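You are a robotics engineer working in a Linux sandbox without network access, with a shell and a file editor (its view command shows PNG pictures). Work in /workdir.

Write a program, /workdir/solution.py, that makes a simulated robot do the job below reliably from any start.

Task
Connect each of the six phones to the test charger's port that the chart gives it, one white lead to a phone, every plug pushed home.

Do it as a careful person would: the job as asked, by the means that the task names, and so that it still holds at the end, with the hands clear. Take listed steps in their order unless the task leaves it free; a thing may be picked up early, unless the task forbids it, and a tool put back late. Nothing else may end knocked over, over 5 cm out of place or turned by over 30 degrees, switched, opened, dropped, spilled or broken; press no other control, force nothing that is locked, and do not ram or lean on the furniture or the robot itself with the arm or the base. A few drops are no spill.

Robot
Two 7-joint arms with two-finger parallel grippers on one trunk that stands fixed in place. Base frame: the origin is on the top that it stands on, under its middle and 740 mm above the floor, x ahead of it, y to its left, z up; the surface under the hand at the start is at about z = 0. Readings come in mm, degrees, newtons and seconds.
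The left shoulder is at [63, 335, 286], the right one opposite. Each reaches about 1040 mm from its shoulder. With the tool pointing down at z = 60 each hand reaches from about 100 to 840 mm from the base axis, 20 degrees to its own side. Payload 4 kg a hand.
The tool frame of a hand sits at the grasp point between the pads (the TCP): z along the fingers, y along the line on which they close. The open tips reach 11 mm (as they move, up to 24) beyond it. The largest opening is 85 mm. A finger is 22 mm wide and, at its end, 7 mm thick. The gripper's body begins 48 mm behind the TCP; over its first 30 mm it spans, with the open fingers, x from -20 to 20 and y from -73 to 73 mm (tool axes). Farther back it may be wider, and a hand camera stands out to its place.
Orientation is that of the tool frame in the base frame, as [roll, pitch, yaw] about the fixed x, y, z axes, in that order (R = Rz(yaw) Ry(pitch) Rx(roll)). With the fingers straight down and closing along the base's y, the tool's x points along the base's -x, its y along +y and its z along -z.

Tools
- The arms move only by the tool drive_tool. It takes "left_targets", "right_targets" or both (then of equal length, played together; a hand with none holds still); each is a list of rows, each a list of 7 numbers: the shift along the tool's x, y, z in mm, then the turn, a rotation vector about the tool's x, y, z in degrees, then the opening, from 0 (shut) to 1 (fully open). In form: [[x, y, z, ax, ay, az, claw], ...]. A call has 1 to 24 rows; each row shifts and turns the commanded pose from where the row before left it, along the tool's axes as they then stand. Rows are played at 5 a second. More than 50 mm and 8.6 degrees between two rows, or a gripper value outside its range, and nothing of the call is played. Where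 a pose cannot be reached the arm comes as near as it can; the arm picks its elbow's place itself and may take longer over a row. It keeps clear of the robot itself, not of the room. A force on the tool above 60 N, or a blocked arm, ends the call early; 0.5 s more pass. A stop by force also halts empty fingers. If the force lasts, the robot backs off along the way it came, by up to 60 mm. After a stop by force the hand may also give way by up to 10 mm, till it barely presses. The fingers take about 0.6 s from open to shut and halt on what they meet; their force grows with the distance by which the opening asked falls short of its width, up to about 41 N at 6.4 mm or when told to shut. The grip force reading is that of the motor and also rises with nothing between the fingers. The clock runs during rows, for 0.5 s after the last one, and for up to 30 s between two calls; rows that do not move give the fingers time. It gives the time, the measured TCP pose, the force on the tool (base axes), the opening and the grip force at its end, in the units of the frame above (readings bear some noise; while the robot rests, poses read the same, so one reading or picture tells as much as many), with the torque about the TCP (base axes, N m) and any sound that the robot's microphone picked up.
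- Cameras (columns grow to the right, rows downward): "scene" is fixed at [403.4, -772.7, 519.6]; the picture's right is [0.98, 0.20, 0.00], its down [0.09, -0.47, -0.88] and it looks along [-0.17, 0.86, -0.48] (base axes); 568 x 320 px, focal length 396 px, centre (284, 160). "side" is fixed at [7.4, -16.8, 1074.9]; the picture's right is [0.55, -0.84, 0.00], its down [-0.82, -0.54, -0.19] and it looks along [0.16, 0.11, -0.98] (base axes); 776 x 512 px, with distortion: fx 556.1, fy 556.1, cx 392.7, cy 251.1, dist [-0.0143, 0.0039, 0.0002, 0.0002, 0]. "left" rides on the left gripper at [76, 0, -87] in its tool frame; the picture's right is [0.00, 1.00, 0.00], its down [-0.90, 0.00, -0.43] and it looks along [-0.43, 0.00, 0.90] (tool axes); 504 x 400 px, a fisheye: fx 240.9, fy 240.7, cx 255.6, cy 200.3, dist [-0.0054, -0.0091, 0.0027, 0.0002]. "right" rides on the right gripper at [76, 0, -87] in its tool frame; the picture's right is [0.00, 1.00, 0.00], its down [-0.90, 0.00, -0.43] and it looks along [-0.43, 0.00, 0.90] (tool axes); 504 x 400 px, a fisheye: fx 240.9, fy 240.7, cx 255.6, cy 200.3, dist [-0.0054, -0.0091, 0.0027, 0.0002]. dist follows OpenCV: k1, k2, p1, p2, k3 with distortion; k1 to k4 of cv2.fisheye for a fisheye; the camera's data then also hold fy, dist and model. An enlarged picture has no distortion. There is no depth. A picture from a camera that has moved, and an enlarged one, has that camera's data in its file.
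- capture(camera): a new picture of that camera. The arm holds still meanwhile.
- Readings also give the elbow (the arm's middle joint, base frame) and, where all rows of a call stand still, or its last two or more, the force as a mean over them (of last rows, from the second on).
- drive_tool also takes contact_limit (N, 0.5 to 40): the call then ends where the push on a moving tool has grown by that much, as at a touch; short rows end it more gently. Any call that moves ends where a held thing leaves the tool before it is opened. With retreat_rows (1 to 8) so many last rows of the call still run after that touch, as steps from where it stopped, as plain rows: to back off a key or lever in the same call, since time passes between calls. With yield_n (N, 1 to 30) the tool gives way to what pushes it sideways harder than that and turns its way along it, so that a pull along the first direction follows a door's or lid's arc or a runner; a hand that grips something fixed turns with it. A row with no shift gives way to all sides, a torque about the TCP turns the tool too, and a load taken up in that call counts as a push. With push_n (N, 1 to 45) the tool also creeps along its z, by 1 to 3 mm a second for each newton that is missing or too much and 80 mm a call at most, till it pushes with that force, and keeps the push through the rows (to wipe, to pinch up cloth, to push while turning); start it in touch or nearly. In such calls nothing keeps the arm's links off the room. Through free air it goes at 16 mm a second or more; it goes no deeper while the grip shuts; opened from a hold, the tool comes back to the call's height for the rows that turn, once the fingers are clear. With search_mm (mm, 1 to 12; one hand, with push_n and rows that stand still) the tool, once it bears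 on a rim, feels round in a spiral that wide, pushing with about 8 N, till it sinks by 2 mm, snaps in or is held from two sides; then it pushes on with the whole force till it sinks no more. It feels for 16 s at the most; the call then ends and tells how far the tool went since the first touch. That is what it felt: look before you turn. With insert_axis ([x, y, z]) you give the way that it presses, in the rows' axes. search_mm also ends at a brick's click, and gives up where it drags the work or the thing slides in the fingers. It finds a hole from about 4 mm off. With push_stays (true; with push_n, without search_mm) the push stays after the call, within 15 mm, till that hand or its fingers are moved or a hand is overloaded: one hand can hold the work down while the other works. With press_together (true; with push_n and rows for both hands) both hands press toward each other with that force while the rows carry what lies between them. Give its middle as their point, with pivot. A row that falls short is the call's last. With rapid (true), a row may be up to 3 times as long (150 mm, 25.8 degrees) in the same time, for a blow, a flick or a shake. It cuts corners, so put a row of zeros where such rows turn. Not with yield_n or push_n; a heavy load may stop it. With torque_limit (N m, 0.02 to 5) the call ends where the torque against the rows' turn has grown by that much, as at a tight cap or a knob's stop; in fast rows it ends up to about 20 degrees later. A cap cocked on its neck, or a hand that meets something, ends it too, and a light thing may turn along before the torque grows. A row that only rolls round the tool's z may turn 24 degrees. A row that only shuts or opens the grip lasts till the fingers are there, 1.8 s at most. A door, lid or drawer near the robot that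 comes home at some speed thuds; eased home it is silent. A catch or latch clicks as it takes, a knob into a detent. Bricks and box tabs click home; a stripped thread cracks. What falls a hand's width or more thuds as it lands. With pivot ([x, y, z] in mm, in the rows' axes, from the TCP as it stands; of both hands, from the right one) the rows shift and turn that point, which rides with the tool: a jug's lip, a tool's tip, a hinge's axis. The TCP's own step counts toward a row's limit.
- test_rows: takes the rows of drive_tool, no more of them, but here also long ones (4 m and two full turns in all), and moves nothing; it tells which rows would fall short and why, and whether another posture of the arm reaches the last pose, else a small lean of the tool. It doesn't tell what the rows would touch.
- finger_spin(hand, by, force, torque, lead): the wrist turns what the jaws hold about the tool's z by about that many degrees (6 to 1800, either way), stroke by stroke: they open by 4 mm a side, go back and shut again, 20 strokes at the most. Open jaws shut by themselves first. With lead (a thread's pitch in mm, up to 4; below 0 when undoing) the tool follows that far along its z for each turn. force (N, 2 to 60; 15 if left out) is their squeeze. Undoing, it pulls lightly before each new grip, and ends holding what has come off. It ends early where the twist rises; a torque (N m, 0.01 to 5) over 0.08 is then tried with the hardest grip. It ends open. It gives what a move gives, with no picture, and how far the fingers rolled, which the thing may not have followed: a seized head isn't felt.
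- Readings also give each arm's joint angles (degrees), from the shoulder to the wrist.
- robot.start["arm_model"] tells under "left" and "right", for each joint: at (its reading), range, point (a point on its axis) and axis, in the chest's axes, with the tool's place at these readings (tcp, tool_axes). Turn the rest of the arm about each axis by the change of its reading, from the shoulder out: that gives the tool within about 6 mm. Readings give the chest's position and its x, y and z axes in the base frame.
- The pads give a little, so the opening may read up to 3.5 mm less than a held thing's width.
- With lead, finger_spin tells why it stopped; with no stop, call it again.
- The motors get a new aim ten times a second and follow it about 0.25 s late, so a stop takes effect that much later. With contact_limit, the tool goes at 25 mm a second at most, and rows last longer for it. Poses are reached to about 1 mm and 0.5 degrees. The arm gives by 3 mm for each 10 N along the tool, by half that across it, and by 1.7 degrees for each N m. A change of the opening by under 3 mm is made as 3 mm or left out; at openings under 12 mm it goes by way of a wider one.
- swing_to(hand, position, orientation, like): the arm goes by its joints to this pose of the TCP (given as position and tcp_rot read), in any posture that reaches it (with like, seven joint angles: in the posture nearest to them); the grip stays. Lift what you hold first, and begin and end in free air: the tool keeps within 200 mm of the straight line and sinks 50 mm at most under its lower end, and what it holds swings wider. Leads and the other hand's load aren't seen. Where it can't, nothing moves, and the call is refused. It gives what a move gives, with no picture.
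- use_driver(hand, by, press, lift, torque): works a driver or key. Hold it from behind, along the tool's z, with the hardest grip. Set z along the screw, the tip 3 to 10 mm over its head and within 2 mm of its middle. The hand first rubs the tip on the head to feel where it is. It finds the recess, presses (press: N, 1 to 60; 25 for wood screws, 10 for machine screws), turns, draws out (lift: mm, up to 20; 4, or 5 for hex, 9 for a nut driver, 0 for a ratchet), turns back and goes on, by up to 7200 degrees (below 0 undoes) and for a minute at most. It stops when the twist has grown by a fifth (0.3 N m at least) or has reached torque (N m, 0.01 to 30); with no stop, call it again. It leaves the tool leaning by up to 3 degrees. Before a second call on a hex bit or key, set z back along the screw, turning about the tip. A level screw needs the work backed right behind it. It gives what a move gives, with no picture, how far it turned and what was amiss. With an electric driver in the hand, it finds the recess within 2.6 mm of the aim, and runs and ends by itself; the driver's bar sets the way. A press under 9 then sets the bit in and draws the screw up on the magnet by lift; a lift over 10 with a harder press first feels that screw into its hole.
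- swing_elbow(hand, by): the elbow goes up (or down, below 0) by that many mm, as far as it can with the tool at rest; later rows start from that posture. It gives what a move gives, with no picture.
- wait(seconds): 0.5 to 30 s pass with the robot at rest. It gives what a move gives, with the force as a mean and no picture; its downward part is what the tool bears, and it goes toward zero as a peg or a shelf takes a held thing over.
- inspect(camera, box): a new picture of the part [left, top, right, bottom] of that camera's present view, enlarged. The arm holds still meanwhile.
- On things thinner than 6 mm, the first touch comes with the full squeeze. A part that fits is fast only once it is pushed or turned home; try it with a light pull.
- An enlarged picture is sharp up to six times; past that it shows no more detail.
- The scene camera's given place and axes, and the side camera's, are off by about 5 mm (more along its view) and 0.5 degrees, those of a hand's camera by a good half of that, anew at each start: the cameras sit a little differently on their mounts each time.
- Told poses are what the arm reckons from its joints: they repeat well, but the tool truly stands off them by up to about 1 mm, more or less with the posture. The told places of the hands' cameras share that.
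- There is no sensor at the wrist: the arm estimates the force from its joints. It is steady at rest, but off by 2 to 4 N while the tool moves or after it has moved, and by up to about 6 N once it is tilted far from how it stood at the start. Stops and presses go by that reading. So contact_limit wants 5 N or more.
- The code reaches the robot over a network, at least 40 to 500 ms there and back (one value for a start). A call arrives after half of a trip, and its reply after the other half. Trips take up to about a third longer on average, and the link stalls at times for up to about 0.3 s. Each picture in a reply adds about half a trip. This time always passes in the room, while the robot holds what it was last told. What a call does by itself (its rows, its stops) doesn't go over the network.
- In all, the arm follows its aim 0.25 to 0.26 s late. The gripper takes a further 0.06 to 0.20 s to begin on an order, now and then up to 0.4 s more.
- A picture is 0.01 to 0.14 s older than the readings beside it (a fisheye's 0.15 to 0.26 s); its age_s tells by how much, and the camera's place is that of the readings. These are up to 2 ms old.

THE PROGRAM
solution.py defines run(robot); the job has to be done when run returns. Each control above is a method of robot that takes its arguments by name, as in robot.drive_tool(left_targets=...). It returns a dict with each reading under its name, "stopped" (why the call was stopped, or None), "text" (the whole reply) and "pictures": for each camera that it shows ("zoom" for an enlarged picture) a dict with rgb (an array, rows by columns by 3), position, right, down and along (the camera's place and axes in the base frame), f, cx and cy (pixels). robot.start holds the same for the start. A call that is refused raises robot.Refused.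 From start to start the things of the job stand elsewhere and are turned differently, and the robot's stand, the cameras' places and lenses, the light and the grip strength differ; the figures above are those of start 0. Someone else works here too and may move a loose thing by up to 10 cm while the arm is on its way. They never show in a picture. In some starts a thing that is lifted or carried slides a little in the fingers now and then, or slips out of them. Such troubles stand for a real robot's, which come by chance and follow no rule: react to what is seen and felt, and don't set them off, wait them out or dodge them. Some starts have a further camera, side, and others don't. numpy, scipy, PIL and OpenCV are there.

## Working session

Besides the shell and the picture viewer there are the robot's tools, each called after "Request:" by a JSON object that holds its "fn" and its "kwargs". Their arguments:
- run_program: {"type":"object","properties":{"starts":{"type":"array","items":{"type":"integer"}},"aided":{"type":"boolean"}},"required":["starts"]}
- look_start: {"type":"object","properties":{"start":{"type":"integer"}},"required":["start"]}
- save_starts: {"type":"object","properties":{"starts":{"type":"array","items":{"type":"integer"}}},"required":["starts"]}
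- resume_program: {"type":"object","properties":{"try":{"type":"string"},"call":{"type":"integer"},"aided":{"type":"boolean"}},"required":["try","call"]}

Start 0 reads:
clock: 0.0
left_position: [483.5, 399.7, 330.2]
left_tcp_rot: [-180.0, 0.1, -180.0]
left_contact_force: [0.0, 0.0, 0.0]
left_ft_torque: [0.0, 0.0, 0.0]
left_opening: 85.0
left_grasp_force: 0.0
left_joint angles: [32.2, 23.4, 62.9, 84.3, -20.8, 84.8, -149.4]
left_elbow: [209.9, 246.0, 670.0]
right_position: [456.7, -53.5, 271.7]
right_tcp_rot: [-180.0, 0.0, 180.0]
right_contact_force: [0.0, 0.0, 0.0]
right_ft_torque: [0.0, 0.0, 0.0]
right_opening: 85.0
right_grasp_force: 0.1
right_joint angles: [25.9, 26.3, -14.0, 79.8, 6.4, 74.6, 139.9]
right_elbow: [228.9, -254.1, 663.9]
chest position: [-0.1, -0.0, 285.8]
chest axes: [[1.0, 0.0, 0.0], [0.0, 1.0, 0.0], [0.0, 0.0, 1.0]]
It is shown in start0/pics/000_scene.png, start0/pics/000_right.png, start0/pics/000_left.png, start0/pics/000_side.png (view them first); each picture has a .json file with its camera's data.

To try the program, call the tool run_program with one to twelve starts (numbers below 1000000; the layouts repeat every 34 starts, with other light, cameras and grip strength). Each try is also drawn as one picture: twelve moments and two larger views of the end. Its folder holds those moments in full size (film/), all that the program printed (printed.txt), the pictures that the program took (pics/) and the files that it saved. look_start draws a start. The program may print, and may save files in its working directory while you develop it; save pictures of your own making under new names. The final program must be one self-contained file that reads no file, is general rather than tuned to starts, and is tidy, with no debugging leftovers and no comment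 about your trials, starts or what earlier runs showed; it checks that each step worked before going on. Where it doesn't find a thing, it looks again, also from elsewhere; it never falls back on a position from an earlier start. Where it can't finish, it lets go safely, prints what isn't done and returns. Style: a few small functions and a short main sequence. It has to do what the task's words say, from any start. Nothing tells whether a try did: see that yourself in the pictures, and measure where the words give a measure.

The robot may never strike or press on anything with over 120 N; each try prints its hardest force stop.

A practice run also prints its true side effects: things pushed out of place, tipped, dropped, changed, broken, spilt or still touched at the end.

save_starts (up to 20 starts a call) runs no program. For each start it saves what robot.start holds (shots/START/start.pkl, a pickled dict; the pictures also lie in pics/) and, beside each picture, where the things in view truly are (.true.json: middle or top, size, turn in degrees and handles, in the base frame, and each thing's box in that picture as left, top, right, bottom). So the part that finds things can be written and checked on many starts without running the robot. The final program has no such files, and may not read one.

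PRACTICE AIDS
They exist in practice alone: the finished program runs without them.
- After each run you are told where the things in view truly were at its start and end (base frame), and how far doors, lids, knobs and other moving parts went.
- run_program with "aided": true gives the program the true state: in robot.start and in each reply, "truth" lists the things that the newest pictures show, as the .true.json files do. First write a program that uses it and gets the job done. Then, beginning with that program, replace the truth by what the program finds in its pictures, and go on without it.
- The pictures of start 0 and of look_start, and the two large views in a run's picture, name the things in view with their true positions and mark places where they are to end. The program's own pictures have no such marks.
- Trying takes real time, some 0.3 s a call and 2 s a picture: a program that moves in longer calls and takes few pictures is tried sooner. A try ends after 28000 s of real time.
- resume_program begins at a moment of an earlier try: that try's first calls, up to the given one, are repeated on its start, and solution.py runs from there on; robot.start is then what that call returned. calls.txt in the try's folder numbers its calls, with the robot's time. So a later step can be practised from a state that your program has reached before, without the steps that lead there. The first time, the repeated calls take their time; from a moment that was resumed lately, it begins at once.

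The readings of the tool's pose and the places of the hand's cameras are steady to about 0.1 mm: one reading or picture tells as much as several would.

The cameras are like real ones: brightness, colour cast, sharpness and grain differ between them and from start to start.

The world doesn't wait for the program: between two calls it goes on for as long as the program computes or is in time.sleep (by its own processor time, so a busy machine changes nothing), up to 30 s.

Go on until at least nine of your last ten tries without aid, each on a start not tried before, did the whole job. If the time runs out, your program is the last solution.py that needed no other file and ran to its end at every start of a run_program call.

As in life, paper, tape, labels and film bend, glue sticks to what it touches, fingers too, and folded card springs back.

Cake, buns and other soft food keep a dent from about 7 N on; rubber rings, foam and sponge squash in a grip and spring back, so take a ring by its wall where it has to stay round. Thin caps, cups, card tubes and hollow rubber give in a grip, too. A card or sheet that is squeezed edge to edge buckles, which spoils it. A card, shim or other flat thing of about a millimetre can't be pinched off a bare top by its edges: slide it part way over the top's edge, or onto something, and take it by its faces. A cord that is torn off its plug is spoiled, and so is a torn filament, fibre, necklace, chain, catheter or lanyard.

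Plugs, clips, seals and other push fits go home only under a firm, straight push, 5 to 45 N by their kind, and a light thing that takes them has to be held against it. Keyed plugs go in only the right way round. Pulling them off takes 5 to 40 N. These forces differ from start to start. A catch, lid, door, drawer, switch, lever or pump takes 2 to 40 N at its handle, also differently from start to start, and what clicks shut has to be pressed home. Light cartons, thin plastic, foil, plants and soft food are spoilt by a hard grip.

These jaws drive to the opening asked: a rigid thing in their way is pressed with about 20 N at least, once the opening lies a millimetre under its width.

```bash
cd /workdir; ls -laR . | head -50; cat start0/pics/*.json; nproc; free -g; python3 -V; pip list 2>/dev/null
```

```text
.:
total 16
drwxr-xr-x  4 agent agent 4096 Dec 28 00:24 .
drwxr-xr-x 22 root  root  4096 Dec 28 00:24 ..
drwxr-xr-x  2 agent agent 4096 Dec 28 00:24 pics
drwxr-xr-x  3 agent agent 4096 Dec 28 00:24 start0

./pics:
total 8
drwxr-xr-x 2 agent agent 4096 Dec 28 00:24 .
drwxr-xr-x 4 agent agent 4096 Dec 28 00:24 ..

./start0:
total 12
drwxr-xr-x 3 agent agent 4096 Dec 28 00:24 .
drwxr-xr-x 4 agent agent 4096 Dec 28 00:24 ..
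drwxr-xr-x 2 agent agent 4096 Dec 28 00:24 pics

./start0/pics:
total 1396
drwxr-xr-x 2 agent agent   4096 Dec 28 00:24 .
drwxr-xr-x 3 agent agent   4096 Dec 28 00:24 ..
-rw-r--r-- 1 agent agent    269 Jan  1  1970 000_left.json
-rw-r--r-- 1 agent agent 280448 Jan  1  1970 000_left.png
-rw-r--r-- 1 agent agent    269 Jan  1  1970 000_right.json
-rw-r--r-- 1 agent agent 270161 Jan  1  1970 000_right.png
-rw-r--r-- 1 agent agent    195 Jan  1  1970 000_scene.json
-rw-r--r-- 1 agent agent 256640 Jan  1  1970 000_scene.png
-rw-r--r-- 1 agent agent    269 Jan  1  1970 000_side.json
-rw-r--r-- 1 agent agent 592280 Jan  1  1970 000_side.png
{"position": [406.6, 398.4, 416.7], "right": [-0.0013, 1.0, 0.0005], "down": [0.9018, 0.0009, 0.4322], "along": [0.4322, 0.0009, -0.9018], "f": 240.9, "cx": 255.6, "cy": 200.3, "fy": 240.7, "dist": [-0.0054, -0.0091, 0.0027, 0.0002], "model": "fisheye", "age_s": 0.205}{"position": [380.4, -53.6, 358.4], "right": [-0.0012, 1.0, -0.0002], "down": [0.9022, 0.0012, 0.4313], "along": [0.4313, 0.0004, -0.9022], "f": 240.9, "cx": 255.6, "cy": 200.3, "fy": 240.7, "dist": [-0.0054, -0.0091, 0.0027, 0.0002], "model": "fisheye", "age_s": 0.23}{"position": [403.4, -772.7, 519.6], "right": [0.9808, 0.1952, 0.0], "down": [0.0936, -0.4703, -0.8776], "along": [-0.1713, 0.8607, -0.4795], "f": 395.8, "cx": 284.0, "cy": 160.0, "age_s": 0.102}{"position": [7.4, -16.8, 1074.9], "right": [0.5473, -0.8369, 0.0], "down": [-0.821, -0.5369, -0.194], "along": [0.1624, 0.1062, -0.981], "f": 556.1, "cx": 392.7, "cy": 251.1, "fy": 556.1, "dist": [-0.0143, 0.0039, 0.0002, 0.0002, 0], "model": "radial", "age_s": 0.105}2
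               total        used        free      shared  buff/cache   available
Mem:               3           0           3           0           0           3
Swap:              0           0           0
Python 3.13.15
```

View /workdir/start0/pics/000_scene.png

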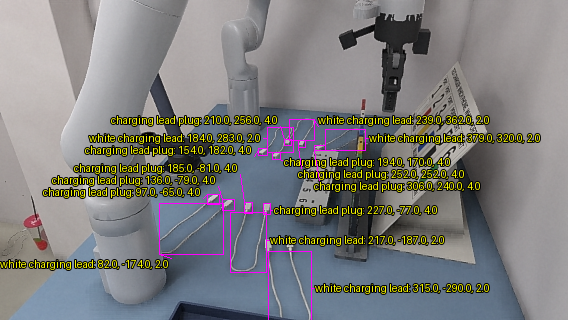

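View /workdir/start0/pics/000_side.png

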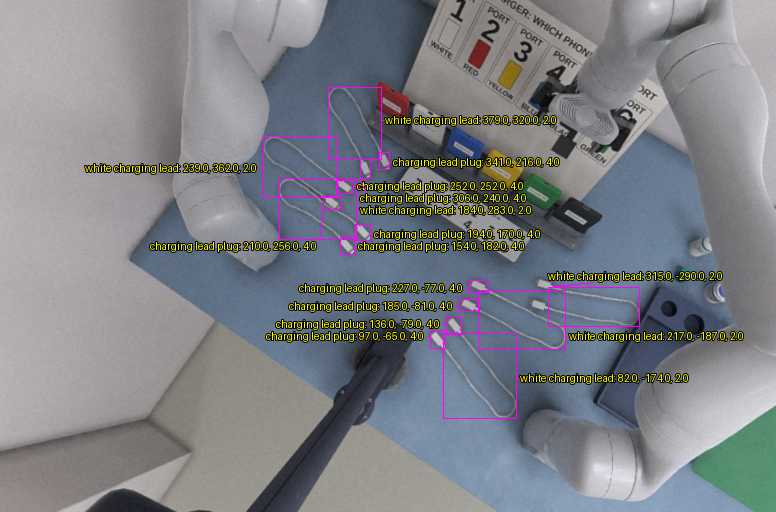

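View /workdir/start0/pics/000_left.png

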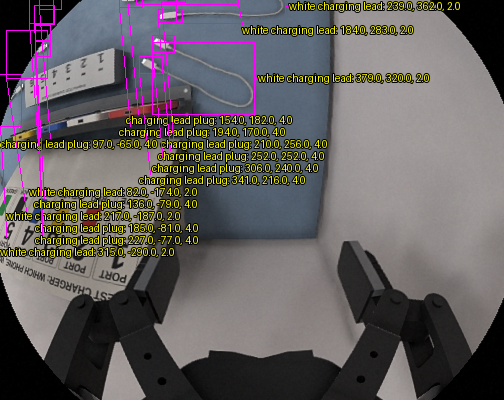

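View /workdir/start0/pics/000_right.png

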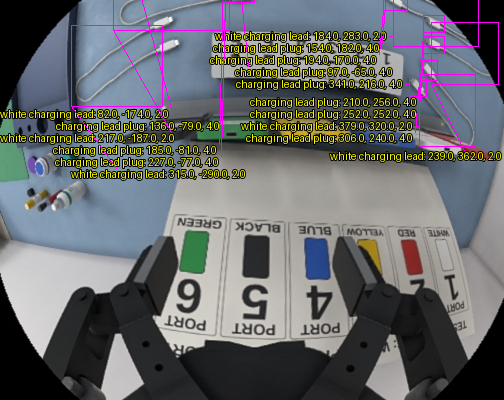

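Request:
{"fn": "save_starts", "kwargs": {"starts": [0,1,2,3,4,5,6,7,8,9,10,11,12,13,14,15,16,17,18,19]}}

```text
shots/0: start.pkl, pics/000_scene.true.json, pics/000_right.true.json, pics/000_left.true.json, pics/000_side.true.json
shots/1: start.pkl, pics/000_scene.true.json, pics/000_right.true.json, pics/000_left.true.json, pics/000_side.true.json
shots/2: start.pkl, pics/000_scene.true.json, pics/000_right.true.json, pics/000_left.true.json, pics/000_side.true.json
shots/3: start.pkl, pics/000_scene.true.json, pics/000_right.true.json, pics/000_left.true.json, pics/000_side.true.json
shots/4: start.pkl, pics/000_scene.true.json, pics/000_right.true.json, pics/000_left.true.json, pics/000_side.true.json
shots/5: start.pkl, pics/000_scene.true.json, pics/000_right.true.json, pics/000_left.true.json, pics/000_side.true.json
shots/6: start.pkl, pics/000_scene.true.json, pics/000_right.true.json, pics/000_left.true.json, pics/000_side.true.json
shots/7: start.pkl, pics/000_scene.true.json, pics/000_right.true.json, pics/000_left.true.json, pics/000_side.true.json
shots/8: start.pkl, pics/000_scene.true.json, pics/000_right.true.json, pics/000_left.true.json, pics/000_side.true.json
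shots/9: start.pkl, pics/000_scene.true.json, pics/000_right.true.json, pics/000_left.true.json, pics/000_side.true.json
shots/10: start.pkl, pics/000_scene.true.json, pics/000_right.true.json, pics/000_left.true.json, pics/000_side.true.json
shots/11: start.pkl, pics/000_scene.true.json, pics/000_right.true.json, pics/000_left.true.json, pics/000_side.true.json
shots/12: start.pkl, pics/000_scene.true.json, pics/000_right.true.json, pics/000_left.true.json, pics/000_side.true.json
shots/13: start.pkl, pics/000_scene.true.json, pics/000_right.true.json, pics/000_left.true.json, pics/000_side.true.json
shots/14: start.pkl, pics/000_scene.true.json, pics/000_right.true.json, pics/000_left.true.json, pics/000_side.true.json
shots/15: start.pkl, pics/000_scene.true.json, pics/000_right.true.json, pics/000_left.true.json, pics/000_side.true.json
shots/16: start.pkl, pics/000_scene.true.json, pics/000_right.true.json, pics/000_left.true.json, pics/000_side.true.json
shots/17: start.pkl, pics/000_scene.true.json, pics/000_right.true.json, pics/000_left.true.json, pics/000_side.true.json
shots/18: start.pkl, pics/000_scene.true.json, pics/000_right.true.json, pics/000_left.true.json, pics/000_side.true.json
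shots/19: start.pkl, pics/000_scene.true.json, pics/000_right.true.json, pics/000_left.true.json, pics/000_side.true.json
```

```bash
cd /workdir; ls -R shots/0 pics; cat shots/0/pics/000_side.true.json; echo; cat shots/0/pics/000_scene.true.json; python3 -c "
import pickle
s=pickle.load(open('shots/0/start.pkl','rb'))
for k,v in s.items():
    if k!='pictures': print(k,':',v)
for k,v in s['pictures'].items():
    print(k,{a:(b if a!='rgb' else b.shape) for a,b in v.items()})
import numpy, scipy, cv2, PIL
print(numpy.__version__, scipy.__version__, cv2.__version__, PIL.__version__)
"
```

```text
pics:

shots/0:
pics
start.pkl

shots/0/pics:
000_left.json
000_left.png
000_left.true.json
000_right.json
000_right.png
000_right.true.json
000_scene.json
000_scene.png
000_scene.true.json
000_side.json
000_side.png
000_side.true.json
{"time_s": 0.0, "things": [{"name": "white charging lead", "centre": [184.0, 283.0, 2.0], "corners": [[170.0, 355.0, 2.0], [158.0, 199.0, 4.0], [199.0, 187.0, 4.0], [199.0, 359.0, 2.0]], "top_z": 4.0, "box": [279, 178, 356, 239]}, {"name": "charging lead plug", "centre": [154.0, 182.0, 4.0], "size": [13.0, 8.0, 38.0], "yaw": -16.0, "tilt": 90, "foot_top_z": [0.0, 8.0], "box": [340, 237, 354, 254]}, {"name": "charging lead plug", "centre": [194.0, 170.0, 4.0], "size": [13.0, 8.0, 38.0], "yaw": -16.0, "tilt": 90, "foot_top_z": [0.0, 8.0], "box": [355, 224, 370, 240]}, {"name": "white charging lead", "centre": [239.0, 362.0, 2.0], "corners": [[211.0, 273.0, 4.0], [253.0, 270.0, 4.0], [257.0, 438.0, 2.0], [231.0, 437.0, 2.0]], "top_z": 4.0, "box": [263, 136, 337, 197]}, {"name": "charging lead plug", "centre": [210.0, 256.0, 4.0], "size": [13.0, 8.0, 38.0], "yaw": -4.0, "tilt": 90, "foot_top_z": [0.0, 8.0], "box": [323, 196, 341, 209]}, {"name": "charging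 lead plug", "centre": [252.0, 252.0, 4.0], "size": [13.0, 8.0, 38.0], "yaw": -4.0, "tilt": 90, "foot_top_z": [0.0, 8.0], "box": [336, 180, 353, 193]}, {"name": "white charging lead", "centre": [379.0, 320.0, 2.0], "corners": [[316.0, 254.0, 4.0], [351.0, 230.0, 4.0], [428.0, 380.0, 2.0], [401.0, 392.0, 2.0]], "top_z": 4.0, "box": [328, 87, 381, 159]}, {"name": "charging lead plug", "centre": [306.0, 240.0, 4.0], "size": [13.0, 8.0, 38.0], "yaw": -34.0, "tilt": 90, "foot_top_z": [0.0, 8.0], "box": [360, 159, 370, 178]}, {"name": "charging lead plug", "centre": [341.0, 216.0, 4.0], "size": [13.0, 8.0, 38.0], "yaw": -34.0, "tilt": 90, "foot_top_z": [0.0, 8.0], "box": [379, 152, 389, 169]}, {"name": "white charging lead", "centre": [82.0, -174.0, 2.0], "corners": [[41.0, -241.0, 2.0], [73.0, -252.0, 2.0], [131.0, -95.0, 4.0], [91.0, -81.0, 4.0]], "top_z": 4.0, "box": [443, 333, 516, 418]}, {"name": "charging lead plug", "centre": [97.0, -65.0, 4.0], "size": [13.0, 8.0, 38.0], "yaw": -19.0, "tilt": 90, "foot_top_z": [0.0, 8.0], "box": [430, 330, 445, 348]}, {"name": "charging lead plug", "centre": [136.0, -79.0, 4.0], "size": [13.0, 8.0, 38.0], "yaw": -19.0, "tilt": 90, "foot_top_z": [0.0, 8.0], "box": [446, 316, 461, 334]}, {"name": "white charging lead", "centre": [217.0, -187.0, 2.0], "corners": [[187.0, -99.0, 4.0], [209.0, -265.0, 2.0], [241.0, -261.0, 2.0], [229.0, -94.0, 4.0]], "top_z": 4.0, "box": [478, 290, 565, 349]}, {"name": "charging lead plug", "centre": [185.0, -81.0, 4.0], "size": [13.0, 8.0, 38.0], "yaw": 6.0, "tilt": 90, "foot_top_z": [0.0, 8.0], "box": [459, 299, 479, 311]}, {"name": "charging lead plug", "centre": [227.0, -77.0, 4.0], "size": [13.0, 8.0, 38.0], "yaw": 6.0, "tilt": 90, "foot_top_z": [0.0, 8.0], "box": [469, 280, 488, 292]}, {"name": "white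 charging lead", "centre": [315.0, -290.0, 2.0], "corners": [[263.0, -210.0, 4.0], [331.0, -367.0, 2.0], [361.0, -353.0, 2.0], [304.0, -200.0, 4.0]], "top_z": 4.0, "box": [548, 287, 639, 326]}]}
{"time_s": 0.0, "things": [{"name": "white charging lead", "centre": [184.0, 283.0, 2.0], "corners": [[170.0, 355.0, 2.0], [158.0, 199.0, 4.0], [199.0, 187.0, 4.0], [199.0, 359.0, 2.0]], "top_z": 4.0, "box": [267, 127, 293, 152]}, {"name": "charging lead plug", "centre": [154.0, 182.0, 4.0], "size": [13.0, 8.0, 38.0], "yaw": -16.0, "tilt": 90, "foot_top_z": [0.0, 8.0], "box": [258, 148, 267, 155]}, {"name": "charging lead plug", "centre": [194.0, 170.0, 4.0], "size": [13.0, 8.0, 38.0], "yaw": -16.0, "tilt": 90, "foot_top_z": [0.0, 8.0], "box": [272, 152, 280, 159]}, {"name": "white charging lead", "centre": [239.0, 362.0, 2.0], "corners": [[211.0, 273.0, 4.0], [253.0, 270.0, 4.0], [257.0, 438.0, 2.0], [231.0, 437.0, 2.0]], "top_z": 4.0, "box": [289, 119, 314, 140]}, {"name": "charging lead plug", "centre": [210.0, 256.0, 4.0], "size": [13.0, 8.0, 38.0], "yaw": -4.0, "tilt": 90, "foot_top_z": [0.0, 8.0], "box": [284, 139, 291, 145]}, {"name": "charging lead plug", "centre": [252.0, 252.0, 4.0], "size": [13.0, 8.0, 38.0], "yaw": -4.0, "tilt": 90, "foot_top_z": [0.0, 8.0], "box": [298, 140, 305, 147]}, {"name": "white charging lead", "centre": [379.0, 320.0, 2.0], "corners": [[316.0, 254.0, 4.0], [351.0, 230.0, 4.0], [428.0, 380.0, 2.0], [401.0, 392.0, 2.0]], "top_z": 4.0, "box": [325, 129, 365, 150]}, {"name": "charging lead plug", "centre": [306.0, 240.0, 4.0], "size": [13.0, 8.0, 38.0], "yaw": -34.0, "tilt": 90, "foot_top_z": [0.0, 8.0], "box": [314, 145, 325, 150]}, {"name": "charging lead plug", "centre": [341.0, 216.0, 4.0], "size": [13.0, 8.0, 38.0], "yaw": -34.0, "tilt": 90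, "foot_top_z": [0.0, 8.0]}, {"name": "white charging lead", "centre": [82.0, -174.0, 2.0], "corners": [[41.0, -241.0, 2.0], [73.0, -252.0, 2.0], [131.0, -95.0, 4.0], [91.0, -81.0, 4.0]], "top_z": 4.0, "box": [159, 203, 223, 254]}, {"name": "charging lead plug", "centre": [97.0, -65.0, 4.0], "size": [13.0, 8.0, 38.0], "yaw": -19.0, "tilt": 90, "foot_top_z": [0.0, 8.0], "box": [207, 194, 219, 204]}, {"name": "charging lead plug", "centre": [136.0, -79.0, 4.0], "size": [13.0, 8.0, 38.0], "yaw": -19.0, "tilt": 90, "foot_top_z": [0.0, 8.0], "box": [222, 199, 234, 210]}, {"name": "white charging lead", "centre": [217.0, -187.0, 2.0], "corners": [[187.0, -99.0, 4.0], [209.0, -265.0, 2.0], [241.0, -261.0, 2.0], [229.0, -94.0, 4.0]], "top_z": 4.0, "box": [230, 212, 266, 272]}, {"name": "charging lead plug", "centre": [185.0, -81.0, 4.0], "size": [13.0, 8.0, 38.0], "yaw": 6.0, "tilt": 90, "foot_top_z": [0.0, 8.0], "box": [244, 202, 252, 213]}, {"name": "charging lead plug", "centre": [227.0, -77.0, 4.0], "size": [13.0, 8.0, 38.0], "yaw": 6.0, "tilt": 90, "foot_top_z": [0.0, 8.0], "box": [263, 203, 270, 214]}, {"name": "white charging lead", "centre": [315.0, -290.0, 2.0], "corners": [[263.0, -210.0, 4.0], [331.0, -367.0, 2.0], [361.0, -353.0, 2.0], [304.0, -200.0, 4.0]], "top_z": 4.0, "box": [268, 251, 311, 320]}]}stopped : None
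text : clock: 0.0
left_position: [483.5, 399.7, 330.2]
left_tcp_rot: [-180.0, 0.1, -180.0]
left_contact_force: [0.0, 0.0, 0.0]
left_ft_torque: [0.0, 0.0, 0.0]
left_opening: 85.0
left_grasp_force: 0.0
left_joint angles: [32.2, 23.4, 62.9, 84.3, -20.8, 84.8, -149.4]
left_elbow: [209.9, 246.0, 670.0]
right_position: [456.7, -53.5, 271.7]
right_tcp_rot: [-180.0, 0.0, 180.0]
right_contact_force: [0.0, 0.0, 0.0]
right_ft_torque: [0.0, 0.0, 0.0]
right_opening: 85.0
right_grasp_force: 0.1
right_joint angles: [25.9, 26.3, -14.0, 79.8, 6.4, 74.6, 139.9]
right_elbow: [228.9, -254.1, 663.9]
chest position: [-0.1, -0.0, 285.8]
chest axes: [[1.0, 0.0, 0.0], [0.0, 1.0, 0.0], [0.0, 0.0, 1.0]]
clock : 0.0
left_position : [483.5, 399.7, 330.2]
left_tcp_rot : [-180.0, 0.1, -180.0]
left_contact_force : [0.0, 0.0, 0.0]
left_ft_torque : [0.0, 0.0, 0.0]
left_opening : 85.0
left_grasp_force : 0.0
left_joint angles : [32.2, 23.4, 62.9, 84.3, -20.8, 84.8, -149.4]
left_elbow : [209.9, 246.0, 670.0]
right_position : [456.7, -53.5, 271.7]
right_tcp_rot : [-180.0, 0.0, 180.0]
right_contact_force : [0.0, 0.0, 0.0]
right_ft_torque : [0.0, 0.0, 0.0]
right_opening : 85.0
right_grasp_force : 0.1
right_joint angles : [25.9, 26.3, -14.0, 79.8, 6.4, 74.6, 139.9]
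right_elbow : [228.9, -254.1, 663.9]
chest position : [-0.1, -0.0, 285.8]
chest axes : [[1.0, 0.0, 0.0], [0.0, 1.0, 0.0], [0.0, 0.0, 1.0]]
arm_model : {'left': {'at': [32.23, 23.4, 62.93, 84.31, -20.8, 84.81, -149.44], 'range': [[-175.0, 175.0], [-126.0, 126.0], [-175.0, 175.0], [2.0, 145.0], [-175.0, 175.0], [-117.0, 117.0], [-175.0, 175.0]], 'point': [[60.0, 330.0, -128.3], [62.9, 334.5, 0.0], [136.9, 295.4, 193.1], [210.5, 245.6, 383.9], [392.0, 346.0, 363.2], [483.0, 399.5, 353.7], [483.3, 399.5, 186.3]], 'axis': [[0.0, 0.0, -1.0], [0.5334, 0.8459, 0.0], [0.3359, -0.2118, 0.9178], [-0.4486, 0.8208, 0.3536], [0.8574, 0.5069, -0.0889], [-0.5089, 0.8608, -0.0001], [0.0014, 0.0007, -1.0]], 'slides': [False, False, False, False, False, False, False], 'tcp': [483.5, 399.6, 44.2], 'tool_axes': [[-1.0, -0.0005, -0.0014], [-0.0005, 1.0, 0.0007], [0.0014, 0.0007, -1.0]]}, 'right': {'at': [25.87, 26.31, -13.99, 79.82, 6.39, 74.6, 139.86], 'range': [[-175.0, 175.0], [-126.0, 126.0], [-175.0, 175.0], [2.0, 145.0], [-175.0, 175.0], [-117.0, 117.0], [-175.0, 175.0]], 'point': [[60.0, -330.0, -128.3], [62.3, -334.8, 0.0], [149.0, -299.9, 188.6], [229.0, -254.2, 377.9], [378.6, -119.7, 323.4], [456.6, -53.7, 295.3], [456.6, -53.5, 127.9]], 'axis': [[0.0, 0.0, 1.0], [-0.4363, 0.8998, 0.0], [-0.3988, -0.1934, -0.8964], [-0.6184, 0.7786, 0.1071], [-0.737, -0.6218, 0.2649], [-0.6449, 0.7643, -0.0002], [-0.0007, -0.0003, 1.0]], 'slides': [False, False, False, False, False, False, False], 'tcp': [456.7, -53.5, -14.2], 'tool_axes': [[-1.0, -0.0003, -0.0007], [-0.0003, 1.0, 0.0003], [0.0007, 0.0003, -1.0]]}}
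scene {'position': array([ 403.4, -772.7,  519.6]), 'right': array([0.9808, 0.1952, 0.    ]), 'down': array([ 0.0936, -0.4703, -0.8776]), 'along': array([-0.1713,  0.8607, -0.4795]), 'f': 395.8, 'cx': 284.0, 'cy': 160.0, 'age_s': 0.102, 'rgb': (320, 568, 3)}
right {'position': array([380.4, -53.6, 358.4]), 'right': array([-1.2e-03,  1.0e+00, -2.0e-04]), 'down': array([0.9022, 0.0012, 0.4313]), 'along': array([ 4.313e-01,  4.000e-04, -9.022e-01]), 'f': 240.9, 'cx': 255.6, 'cy': 200.3, 'fy': 240.7, 'dist': array([-0.0054, -0.0091,  0.0027,  0.0002]), 'model': 'fisheye', 'age_s': 0.23, 'rgb': (400, 504, 3)}
left {'position': array([406.6, 398.4, 416.7]), 'right': array([-1.3e-03,  1.0e+00,  5.0e-04]), 'down': array([9.018e-01, 9.000e-04, 4.322e-01]), 'along': array([ 4.322e-01,  9.000e-04, -9.018e-01]), 'f': 240.9, 'cx': 255.6, 'cy': 200.3, 'fy': 240.7, 'dist': array([-0.0054, -0.0091,  0.0027,  0.0002]), 'model': 'fisheye', 'age_s': 0.205, 'rgb': (400, 504, 3)}
side {'position': array([   7.4,  -16.8, 1074.9]), 'right': array([ 0.5473, -0.8369,  0.    ]), 'down': array([-0.821 , -0.5369, -0.194 ]), 'along': array([ 0.1624,  0.1062, -0.981 ]), 'f': 556.1, 'cx': 392.7, 'cy': 251.1, 'fy': 556.1, 'dist': array([-0.0143,  0.0039,  0.0002,  0.0002,  0.    ]), 'model': 'radial', 'age_s': 0.105, 'rgb': (512, 776, 3)}
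2.3.5 1.16.1 4.12.0 12.3.0
```

Request:
{"fn": "save_starts", "kwargs": {"starts": [20,21,22,23,24,25,26,27,28,29,30,31,32,33]}}

```text
shots/20: start.pkl, pics/000_scene.true.json, pics/000_right.true.json, pics/000_left.true.json, pics/000_side.true.json
shots/21: start.pkl, pics/000_scene.true.json, pics/000_right.true.json, pics/000_left.true.json, pics/000_side.true.json
shots/22: start.pkl, pics/000_scene.true.json, pics/000_right.true.json, pics/000_left.true.json, pics/000_side.true.json
shots/23: start.pkl, pics/000_scene.true.json, pics/000_right.true.json, pics/000_left.true.json, pics/000_side.true.json
shots/24: start.pkl, pics/000_scene.true.json, pics/000_right.true.json, pics/000_left.true.json, pics/000_side.true.json
shots/25: start.pkl, pics/000_scene.true.json, pics/000_right.true.json, pics/000_left.true.json, pics/000_side.true.json
shots/26: start.pkl, pics/000_scene.true.json, pics/000_right.true.json, pics/000_left.true.json, pics/000_side.true.json
shots/27: start.pkl, pics/000_scene.true.json, pics/000_right.true.json, pics/000_left.true.json, pics/000_side.true.json
shots/28: start.pkl, pics/000_scene.true.json, pics/000_right.true.json, pics/000_left.true.json, pics/000_side.true.json
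shots/29: start.pkl, pics/000_scene.true.json, pics/000_right.true.json, pics/000_left.true.json, pics/000_side.true.json
shots/30: start.pkl, pics/000_scene.true.json, pics/000_right.true.json, pics/000_left.true.json, pics/000_side.true.json
shots/31: start.pkl, pics/000_scene.true.json, pics/000_right.true.json, pics/000_left.true.json, pics/000_side.true.json
shots/32: start.pkl, pics/000_scene.true.json, pics/000_right.true.json, pics/000_left.true.json, pics/000_side.true.json
shots/33: start.pkl, pics/000_scene.true.json, pics/000_right.true.json, pics/000_left.true.json, pics/000_side.true.json
```

```bash
cd /workdir; mkdir -p v; cat > sheet.py <<'E'
import pickle,cv2,numpy as np,sys
def load(i): return pickle.load(open(f'shots/{i}/start.pkl','rb'))
for i in range(34):
    s=load(i)
    print(i,list(s['pictures']),s['left_position'],s['left_tcp_rot'],s['right_position'],s['right_tcp_rot'],s['chest position'], {k:(v['rgb'].shape[:2],v['f']) for k,v in s['pictures'].items()})
s=load(0)
for k,v in s['pictures'].items():
    cv2.imwrite(f'v/s0_{k}.png',cv2.resize(v['rgb'][...,::-1],None,fx=2,fy=2,interpolation=cv2.INTER_CUBIC))
E
python3 sheet.py
```

```text
0 ['scene', 'right', 'left', 'side'] [483.5, 399.7, 330.2] [-180.0, 0.1, -180.0] [456.7, -53.5, 271.7] [-180.0, 0.0, 180.0] [-0.1, -0.0, 285.8] {'scene': ((320, 568), 395.8), 'right': ((400, 504), 240.9), 'left': ((400, 504), 240.9), 'side': ((512, 776), 556.1)}
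1 ['scene', 'right', 'left', 'side'] [535.9, 448.5, 268.3] [180.0, 0.0, 180.0] [376.1, -0.6, 343.9] [-180.0, 0.0, -180.0] [0.2, -0.0, 285.7] {'scene': ((320, 568), 251.8), 'right': ((400, 504), 240.9), 'left': ((400, 504), 240.9), 'side': ((512, 776), 671.0)}
2 ['scene', 'right', 'left', 'side'] [433.2, 155.9, 292.5] [-180.0, 0.1, -179.9] [493.6, -227.3, 304.1] [179.8, 0.0, 180.0] [0.2, -0.1, 285.8] {'scene': ((320, 568), 195.4), 'right': ((400, 504), 240.9), 'left': ((400, 504), 240.9), 'side': ((512, 776), 649.4)}
3 ['scene', 'right', 'left', 'side'] [169.5, 662.7, 346.6] [-180.0, 0.0, -180.0] [375.9, 23.9, 284.5] [180.0, 0.0, 180.0] [-0.0, -0.1, 286.0] {'scene': ((320, 568), 430.4), 'right': ((400, 504), 240.9), 'left': ((400, 504), 240.9), 'side': ((512, 776), 464.2)}
4 ['scene', 'right', 'left', 'side'] [448.9, 467.8, 351.1] [-180.0, 0.0, 180.0] [375.5, -4.1, 332.0] [179.9, 0.0, -179.9] [-0.2, 0.1, 285.7] {'scene': ((320, 568), 376.6), 'right': ((400, 504), 240.9), 'left': ((400, 504), 240.9), 'side': ((512, 776), 686.1)}
5 ['scene', 'right', 'left', 'side'] [458.8, 289.8, 356.1] [180.0, -0.1, 180.0] [374.9, -28.1, 284.4] [180.0, 0.1, -180.0] [0.2, 0.1, 285.6] {'scene': ((320, 568), 191.2), 'right': ((400, 504), 240.9), 'left': ((400, 504), 240.9), 'side': ((512, 776), 540.4)}
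6 ['scene', 'right', 'left', 'side'] [460.4, 288.9, 311.8] [-180.0, 0.0, 180.0] [444.6, -117.3, 299.0] [180.0, 0.0, 180.0] [-0.0, 0.1, 285.9] {'scene': ((320, 568), 429.1), 'right': ((400, 504), 240.9), 'left': ((400, 504), 240.9), 'side': ((512, 776), 551.3)}
7 ['scene', 'right', 'left', 'side'] [430.1, 162.3, 278.6] [179.9, 0.0, -180.0] [492.3, -230.4, 266.3] [-180.0, 0.1, -180.0] [-0.1, 0.0, 285.7] {'scene': ((320, 568), 413.1), 'right': ((400, 504), 240.9), 'left': ((400, 504), 240.9), 'side': ((512, 776), 682.5)}
8 ['scene', 'right', 'left', 'side'] [420.5, 185.2, 306.5] [-180.0, -0.1, 180.0] [431.4, -158.1, 311.3] [-180.0, 0.0, -180.0] [-0.1, -0.1, 285.8] {'scene': ((320, 568), 371.0), 'right': ((400, 504), 240.9), 'left': ((400, 504), 240.9), 'side': ((512, 776), 686.1)}
9 ['scene', 'right', 'left', 'side'] [413.7, 201.1, 297.1] [-180.0, 0.0, -180.0] [429.0, -165.3, 269.3] [180.0, 0.0, -179.9] [0.0, -0.1, 285.9] {'scene': ((320, 568), 254.9), 'right': ((400, 504), 240.9), 'left': ((400, 504), 240.9), 'side': ((512, 776), 615.0)}
10 ['scene', 'right', 'left', 'side'] [490.4, 379.6, 342.6] [180.0, 0.0, 179.9] [373.6, -46.0, 337.6] [-180.0, 0.0, -180.0] [0.0, 0.1, 285.6] {'scene': ((320, 568), 385.5), 'right': ((400, 504), 240.9), 'left': ((400, 504), 240.9), 'side': ((512, 776), 686.1)}
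11 ['scene', 'right', 'left', 'side'] [420.4, 465.8, 295.0] [-180.0, 0.1, -179.9] [375.9, 10.8, 329.6] [-179.9, 0.0, -180.0] [-0.1, 0.1, 285.9] {'scene': ((320, 568), 221.8), 'right': ((400, 504), 240.9), 'left': ((400, 504), 240.9), 'side': ((512, 776), 577.6)}
12 ['scene', 'right', 'left', 'side'] [470.0, 272.7, 334.8] [180.0, 0.0, -180.0] [438.9, -137.3, 314.9] [-180.0, 0.0, -180.0] [0.1, -0.0, 285.9] {'scene': ((320, 568), 371.3), 'right': ((400, 504), 240.9), 'left': ((400, 504), 240.9), 'side': ((512, 776), 686.1)}
13 ['scene', 'right', 'left', 'side'] [341.9, 525.5, 359.7] [-180.0, 0.0, -180.0] [371.9, 54.2, 230.1] [180.0, 0.0, 180.0] [0.1, -0.2, 285.7] {'scene': ((320, 568), 256.7), 'right': ((400, 504), 240.9), 'left': ((400, 504), 240.9), 'side': ((512, 776), 673.6)}
14 ['scene', 'right', 'left', 'side'] [517.2, 354.9, 284.2] [-180.0, 0.1, -180.0] [375.0, -31.7, 278.9] [-179.9, 0.0, -179.9] [-0.0, -0.1, 285.9] {'scene': ((320, 568), 263.5), 'right': ((400, 504), 240.9), 'left': ((400, 504), 240.9), 'side': ((512, 776), 686.1)}
15 ['scene', 'right', 'left', 'side'] [412.6, 203.4, 340.3] [180.0, 0.0, -179.9] [450.3, -92.0, 287.8] [180.0, 0.0, -179.9] [0.1, 0.1, 285.8] {'scene': ((320, 568), 416.3), 'right': ((400, 504), 240.9), 'left': ((400, 504), 240.9), 'side': ((512, 776), 463.4)}
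16 ['scene', 'right', 'left', 'side'] [506.3, 370.0, 262.8] [179.9, 0.0, 179.9] [450.4, -92.6, 263.2] [-180.0, 0.0, 180.0] [0.0, 0.2, 285.8] {'scene': ((320, 568), 413.4), 'right': ((400, 504), 240.9), 'left': ((400, 504), 240.9), 'side': ((512, 776), 686.1)}
17 ['scene', 'right', 'left', 'side'] [522.7, 372.2, 338.2] [-179.9, -0.1, -179.9] [374.2, -38.7, 318.1] [-180.0, 0.0, -180.0] [0.0, -0.1, 285.7] {'scene': ((320, 568), 407.5), 'right': ((400, 504), 240.9), 'left': ((400, 504), 240.9), 'side': ((512, 776), 656.7)}
18 ['scene', 'right', 'left', 'side'] [495.7, 384.7, 314.6] [-180.0, 0.1, -180.0] [373.0, -44.5, 282.1] [180.0, -0.1, 180.0] [0.0, -0.1, 285.6] {'scene': ((320, 568), 209.0), 'right': ((400, 504), 240.9), 'left': ((400, 504), 240.9), 'side': ((512, 776), 686.1)}
19 ['scene', 'right', 'left', 'side'] [487.2, 240.2, 257.1] [-180.0, 0.0, 179.9] [436.4, -146.2, 288.5] [180.0, 0.1, 180.0] [0.1, -0.1, 285.8] {'scene': ((320, 568), 382.1), 'right': ((400, 504), 240.9), 'left': ((400, 504), 240.9), 'side': ((512, 776), 533.1)}
20 ['scene', 'right', 'left', 'side'] [475.6, 261.7, 272.6] [180.0, -0.1, 180.0] [435.9, -146.9, 358.7] [180.0, 0.1, -180.0] [0.0, 0.0, 285.8] {'scene': ((320, 568), 418.5), 'right': ((400, 504), 240.9), 'left': ((400, 504), 240.9), 'side': ((512, 776), 513.4)}
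21 ['scene', 'right', 'left', 'side'] [407.5, 211.5, 276.2] [179.9, -0.2, 179.9] [430.7, -162.3, 327.7] [179.8, 0.0, 179.9] [0.0, -0.1, 285.9] {'scene': ((320, 568), 413.6), 'right': ((400, 504), 240.9), 'left': ((400, 504), 240.9), 'side': ((512, 776), 613.0)}
22 ['scene', 'right', 'left', 'side'] [340.0, 526.5, 359.3] [-180.0, -0.1, 179.9] [375.7, 20.6, 351.6] [-180.0, 0.0, -180.0] [0.0, 0.0, 285.7] {'scene': ((320, 568), 404.6), 'right': ((400, 504), 240.9), 'left': ((400, 504), 240.9), 'side': ((512, 776), 686.1)}
23 ['scene', 'right', 'left', 'side'] [479.0, 256.2, 317.9] [180.0, 0.0, -180.0] [445.2, -113.8, 260.3] [179.9, -0.1, -179.9] [0.1, -0.1, 286.0] {'scene': ((320, 568), 233.8), 'right': ((400, 504), 240.9), 'left': ((400, 504), 240.9), 'side': ((512, 776), 648.8)}
24 ['scene', 'right', 'left', 'side'] [406.1, 215.7, 301.9] [180.0, 0.0, -180.0] [497.6, -219.4, 275.3] [179.9, 0.1, -180.0] [-0.1, 0.1, 286.0] {'scene': ((320, 568), 370.5), 'right': ((400, 504), 240.9), 'left': ((400, 504), 240.9), 'side': ((512, 776), 611.0)}
25 ['scene', 'right', 'left', 'side'] [485.2, 574.7, 257.6] [180.0, 0.0, 180.0] [374.4, 33.5, 318.7] [-180.0, -0.1, 179.9] [-0.0, -0.1, 285.8] {'scene': ((320, 568), 417.6), 'right': ((400, 504), 240.9), 'left': ((400, 504), 240.9), 'side': ((512, 776), 499.4)}
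26 ['scene', 'right', 'left', 'side'] [452.2, 434.4, 254.9] [180.0, 0.1, -179.9] [375.3, 22.8, 297.1] [-180.0, 0.0, -179.9] [-0.2, -0.0, 285.9] {'scene': ((320, 568), 219.9), 'right': ((400, 504), 240.9), 'left': ((400, 504), 240.9), 'side': ((512, 776), 643.1)}
27 ['scene', 'right', 'left', 'side'] [509.9, 329.3, 250.9] [-180.0, 0.1, -180.0] [447.7, -105.9, 279.3] [-180.0, 0.1, 179.9] [0.1, 0.0, 285.5] {'scene': ((320, 568), 192.2), 'right': ((400, 504), 240.9), 'left': ((400, 504), 240.9), 'side': ((512, 776), 686.1)}
28 ['scene', 'right', 'left', 'side'] [411.2, 416.7, 282.6] [179.9, 0.1, -179.9] [376.8, -9.2, 301.6] [180.0, 0.0, 179.9] [0.1, 0.1, 285.8] {'scene': ((320, 568), 439.6), 'right': ((400, 504), 240.9), 'left': ((400, 504), 240.9), 'side': ((512, 776), 686.1)}
29 ['scene', 'right', 'left', 'side'] [498.6, 216.1, 259.7] [-180.0, 0.0, -179.9] [425.7, -171.3, 354.3] [179.9, -0.1, -180.0] [-0.1, -0.2, 285.8] {'scene': ((320, 568), 439.6), 'right': ((400, 504), 240.9), 'left': ((400, 504), 240.9), 'side': ((512, 776), 522.3)}
30 ['scene', 'right', 'left', 'side'] [378.3, 544.7, 323.3] [180.0, 0.0, -179.9] [372.4, 54.9, 313.1] [-180.0, 0.0, 180.0] [0.1, -0.0, 285.7] {'scene': ((320, 568), 415.0), 'right': ((400, 504), 240.9), 'left': ((400, 504), 240.9), 'side': ((512, 776), 686.1)}
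31 ['scene', 'right', 'left', 'side'] [469.9, 273.3, 259.5] [180.0, 0.0, -179.9] [445.2, -116.1, 256.2] [-180.0, 0.1, 180.0] [0.1, -0.2, 285.8] {'scene': ((320, 568), 406.2), 'right': ((400, 504), 240.9), 'left': ((400, 504), 240.9), 'side': ((512, 776), 686.1)}
32 ['scene', 'right', 'left', 'side'] [479.2, 257.1, 264.8] [180.0, 0.1, 179.8] [484.6, -245.6, 306.8] [-180.0, -0.1, 180.0] [-0.0, 0.1, 285.9] {'scene': ((320, 568), 393.5), 'right': ((400, 504), 240.9), 'left': ((400, 504), 240.9), 'side': ((512, 776), 461.9)}
33 ['scene', 'right', 'left', 'side'] [453.8, 432.0, 331.8] [-180.0, 0.1, 180.0] [372.4, -49.9, 349.0] [-180.0, 0.0, -179.9] [0.3, -0.0, 285.6] {'scene': ((320, 568), 240.9), 'right': ((400, 504), 240.9), 'left': ((400, 504), 240.9), 'side': ((512, 776), 616.3)}
```

View /workdir/v/s0_side.png

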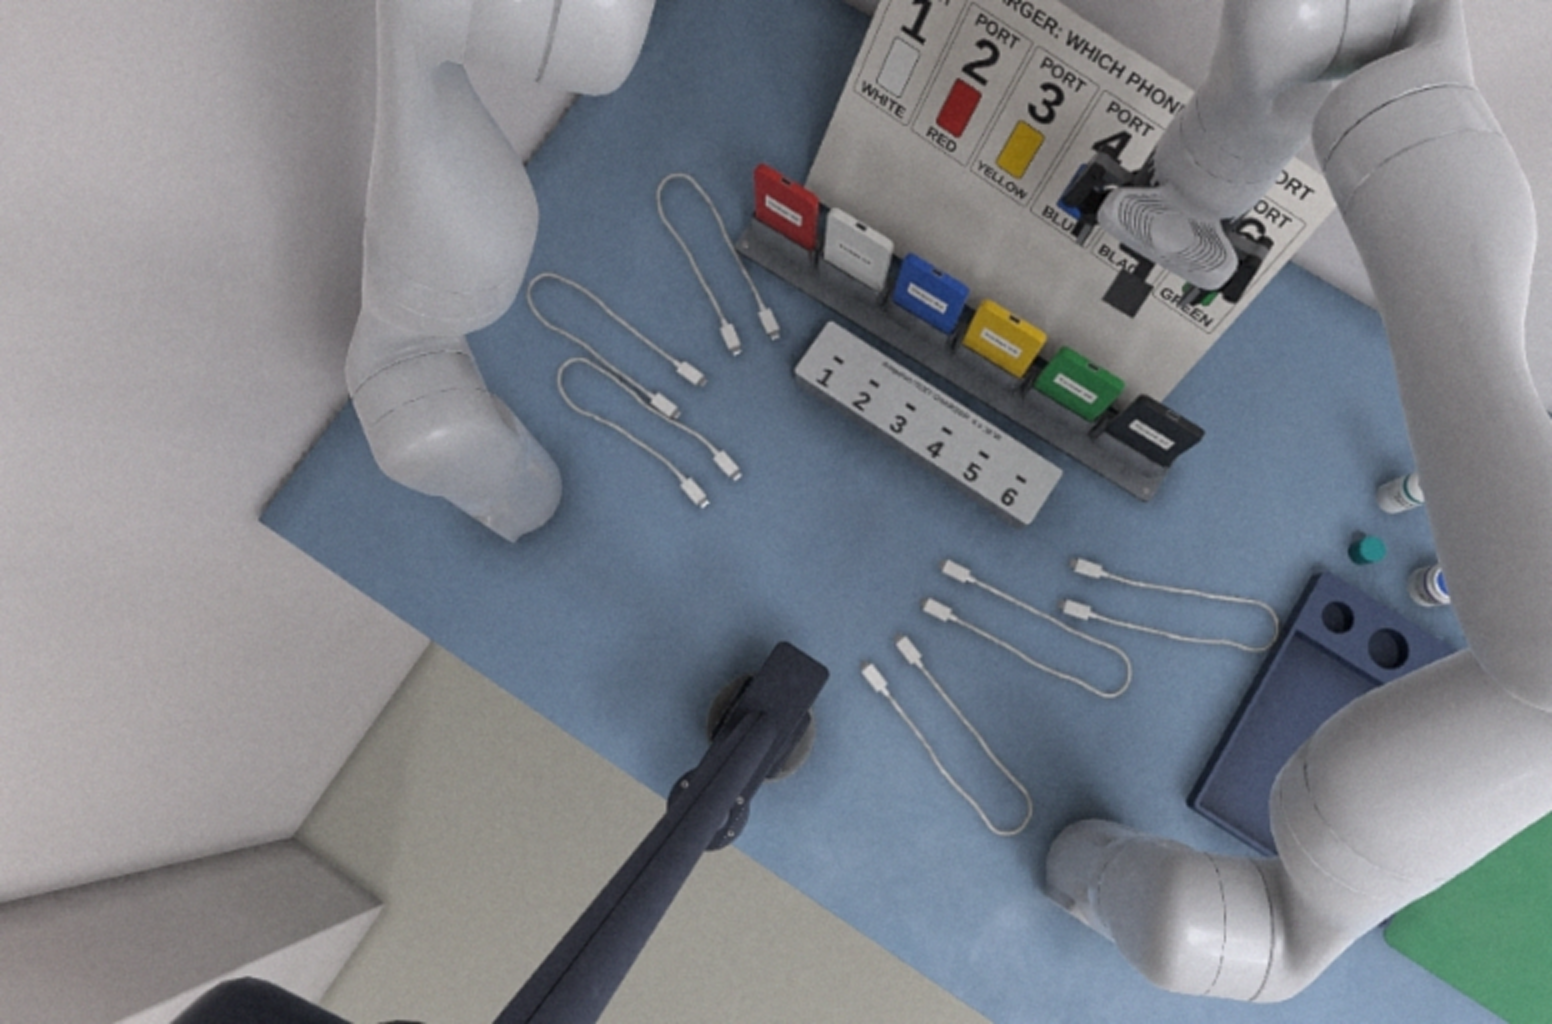

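View /workdir/v/s0_scene.png

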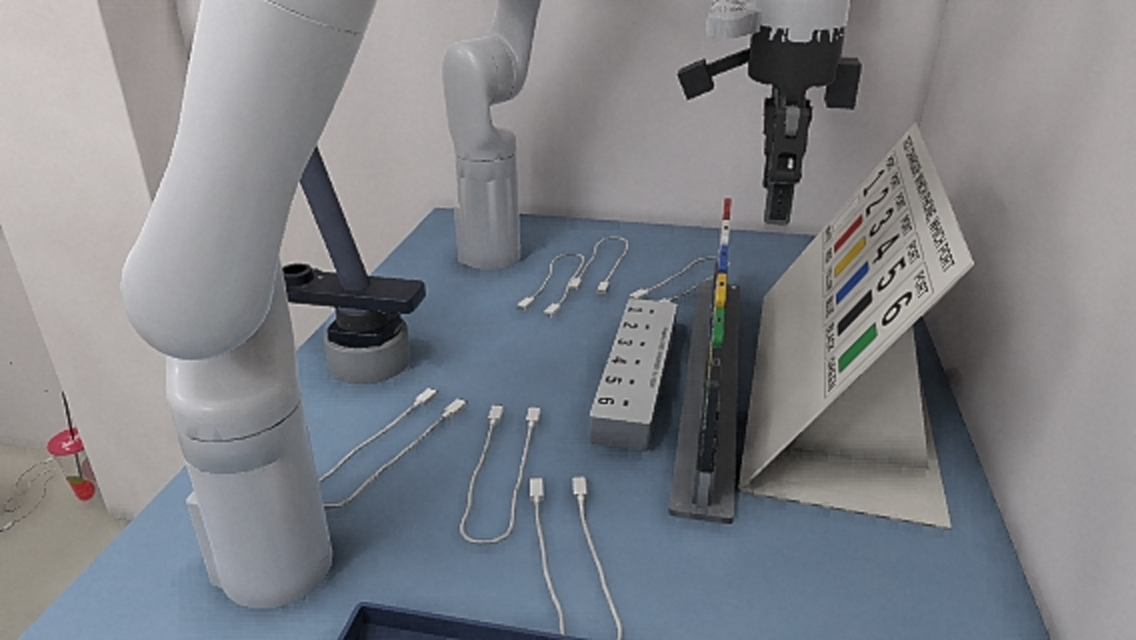

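```bash
cd /workdir; cat > sheet.py <<'E'
import pickle,cv2,numpy as np,sys
def load(i): return pickle.load(open(f'shots/{i}/start.pkl','rb'))
for n,r in enumerate([range(1,10),range(10,19),range(19,28),range(28,34)]):
    ims=[]
    for i in r:
        im=load(i)['pictures']['side']['rgb'][...,::-1].copy()
        im=cv2.resize(im,(660,436),interpolation=cv2.INTER_AREA)
        cv2.putText(im,str(i),(5,25),0,0.9,(0,0,255),2); ims.append(im)
    while len(ims)<9: ims.append(ims[0]*0)
    cv2.imwrite(f'v/sheet{n}.png',np.vstack([np.hstack(ims[k:k+3]) for k in (0,3,6)]))
E
python3 sheet.py
```

```text
(no output)
```

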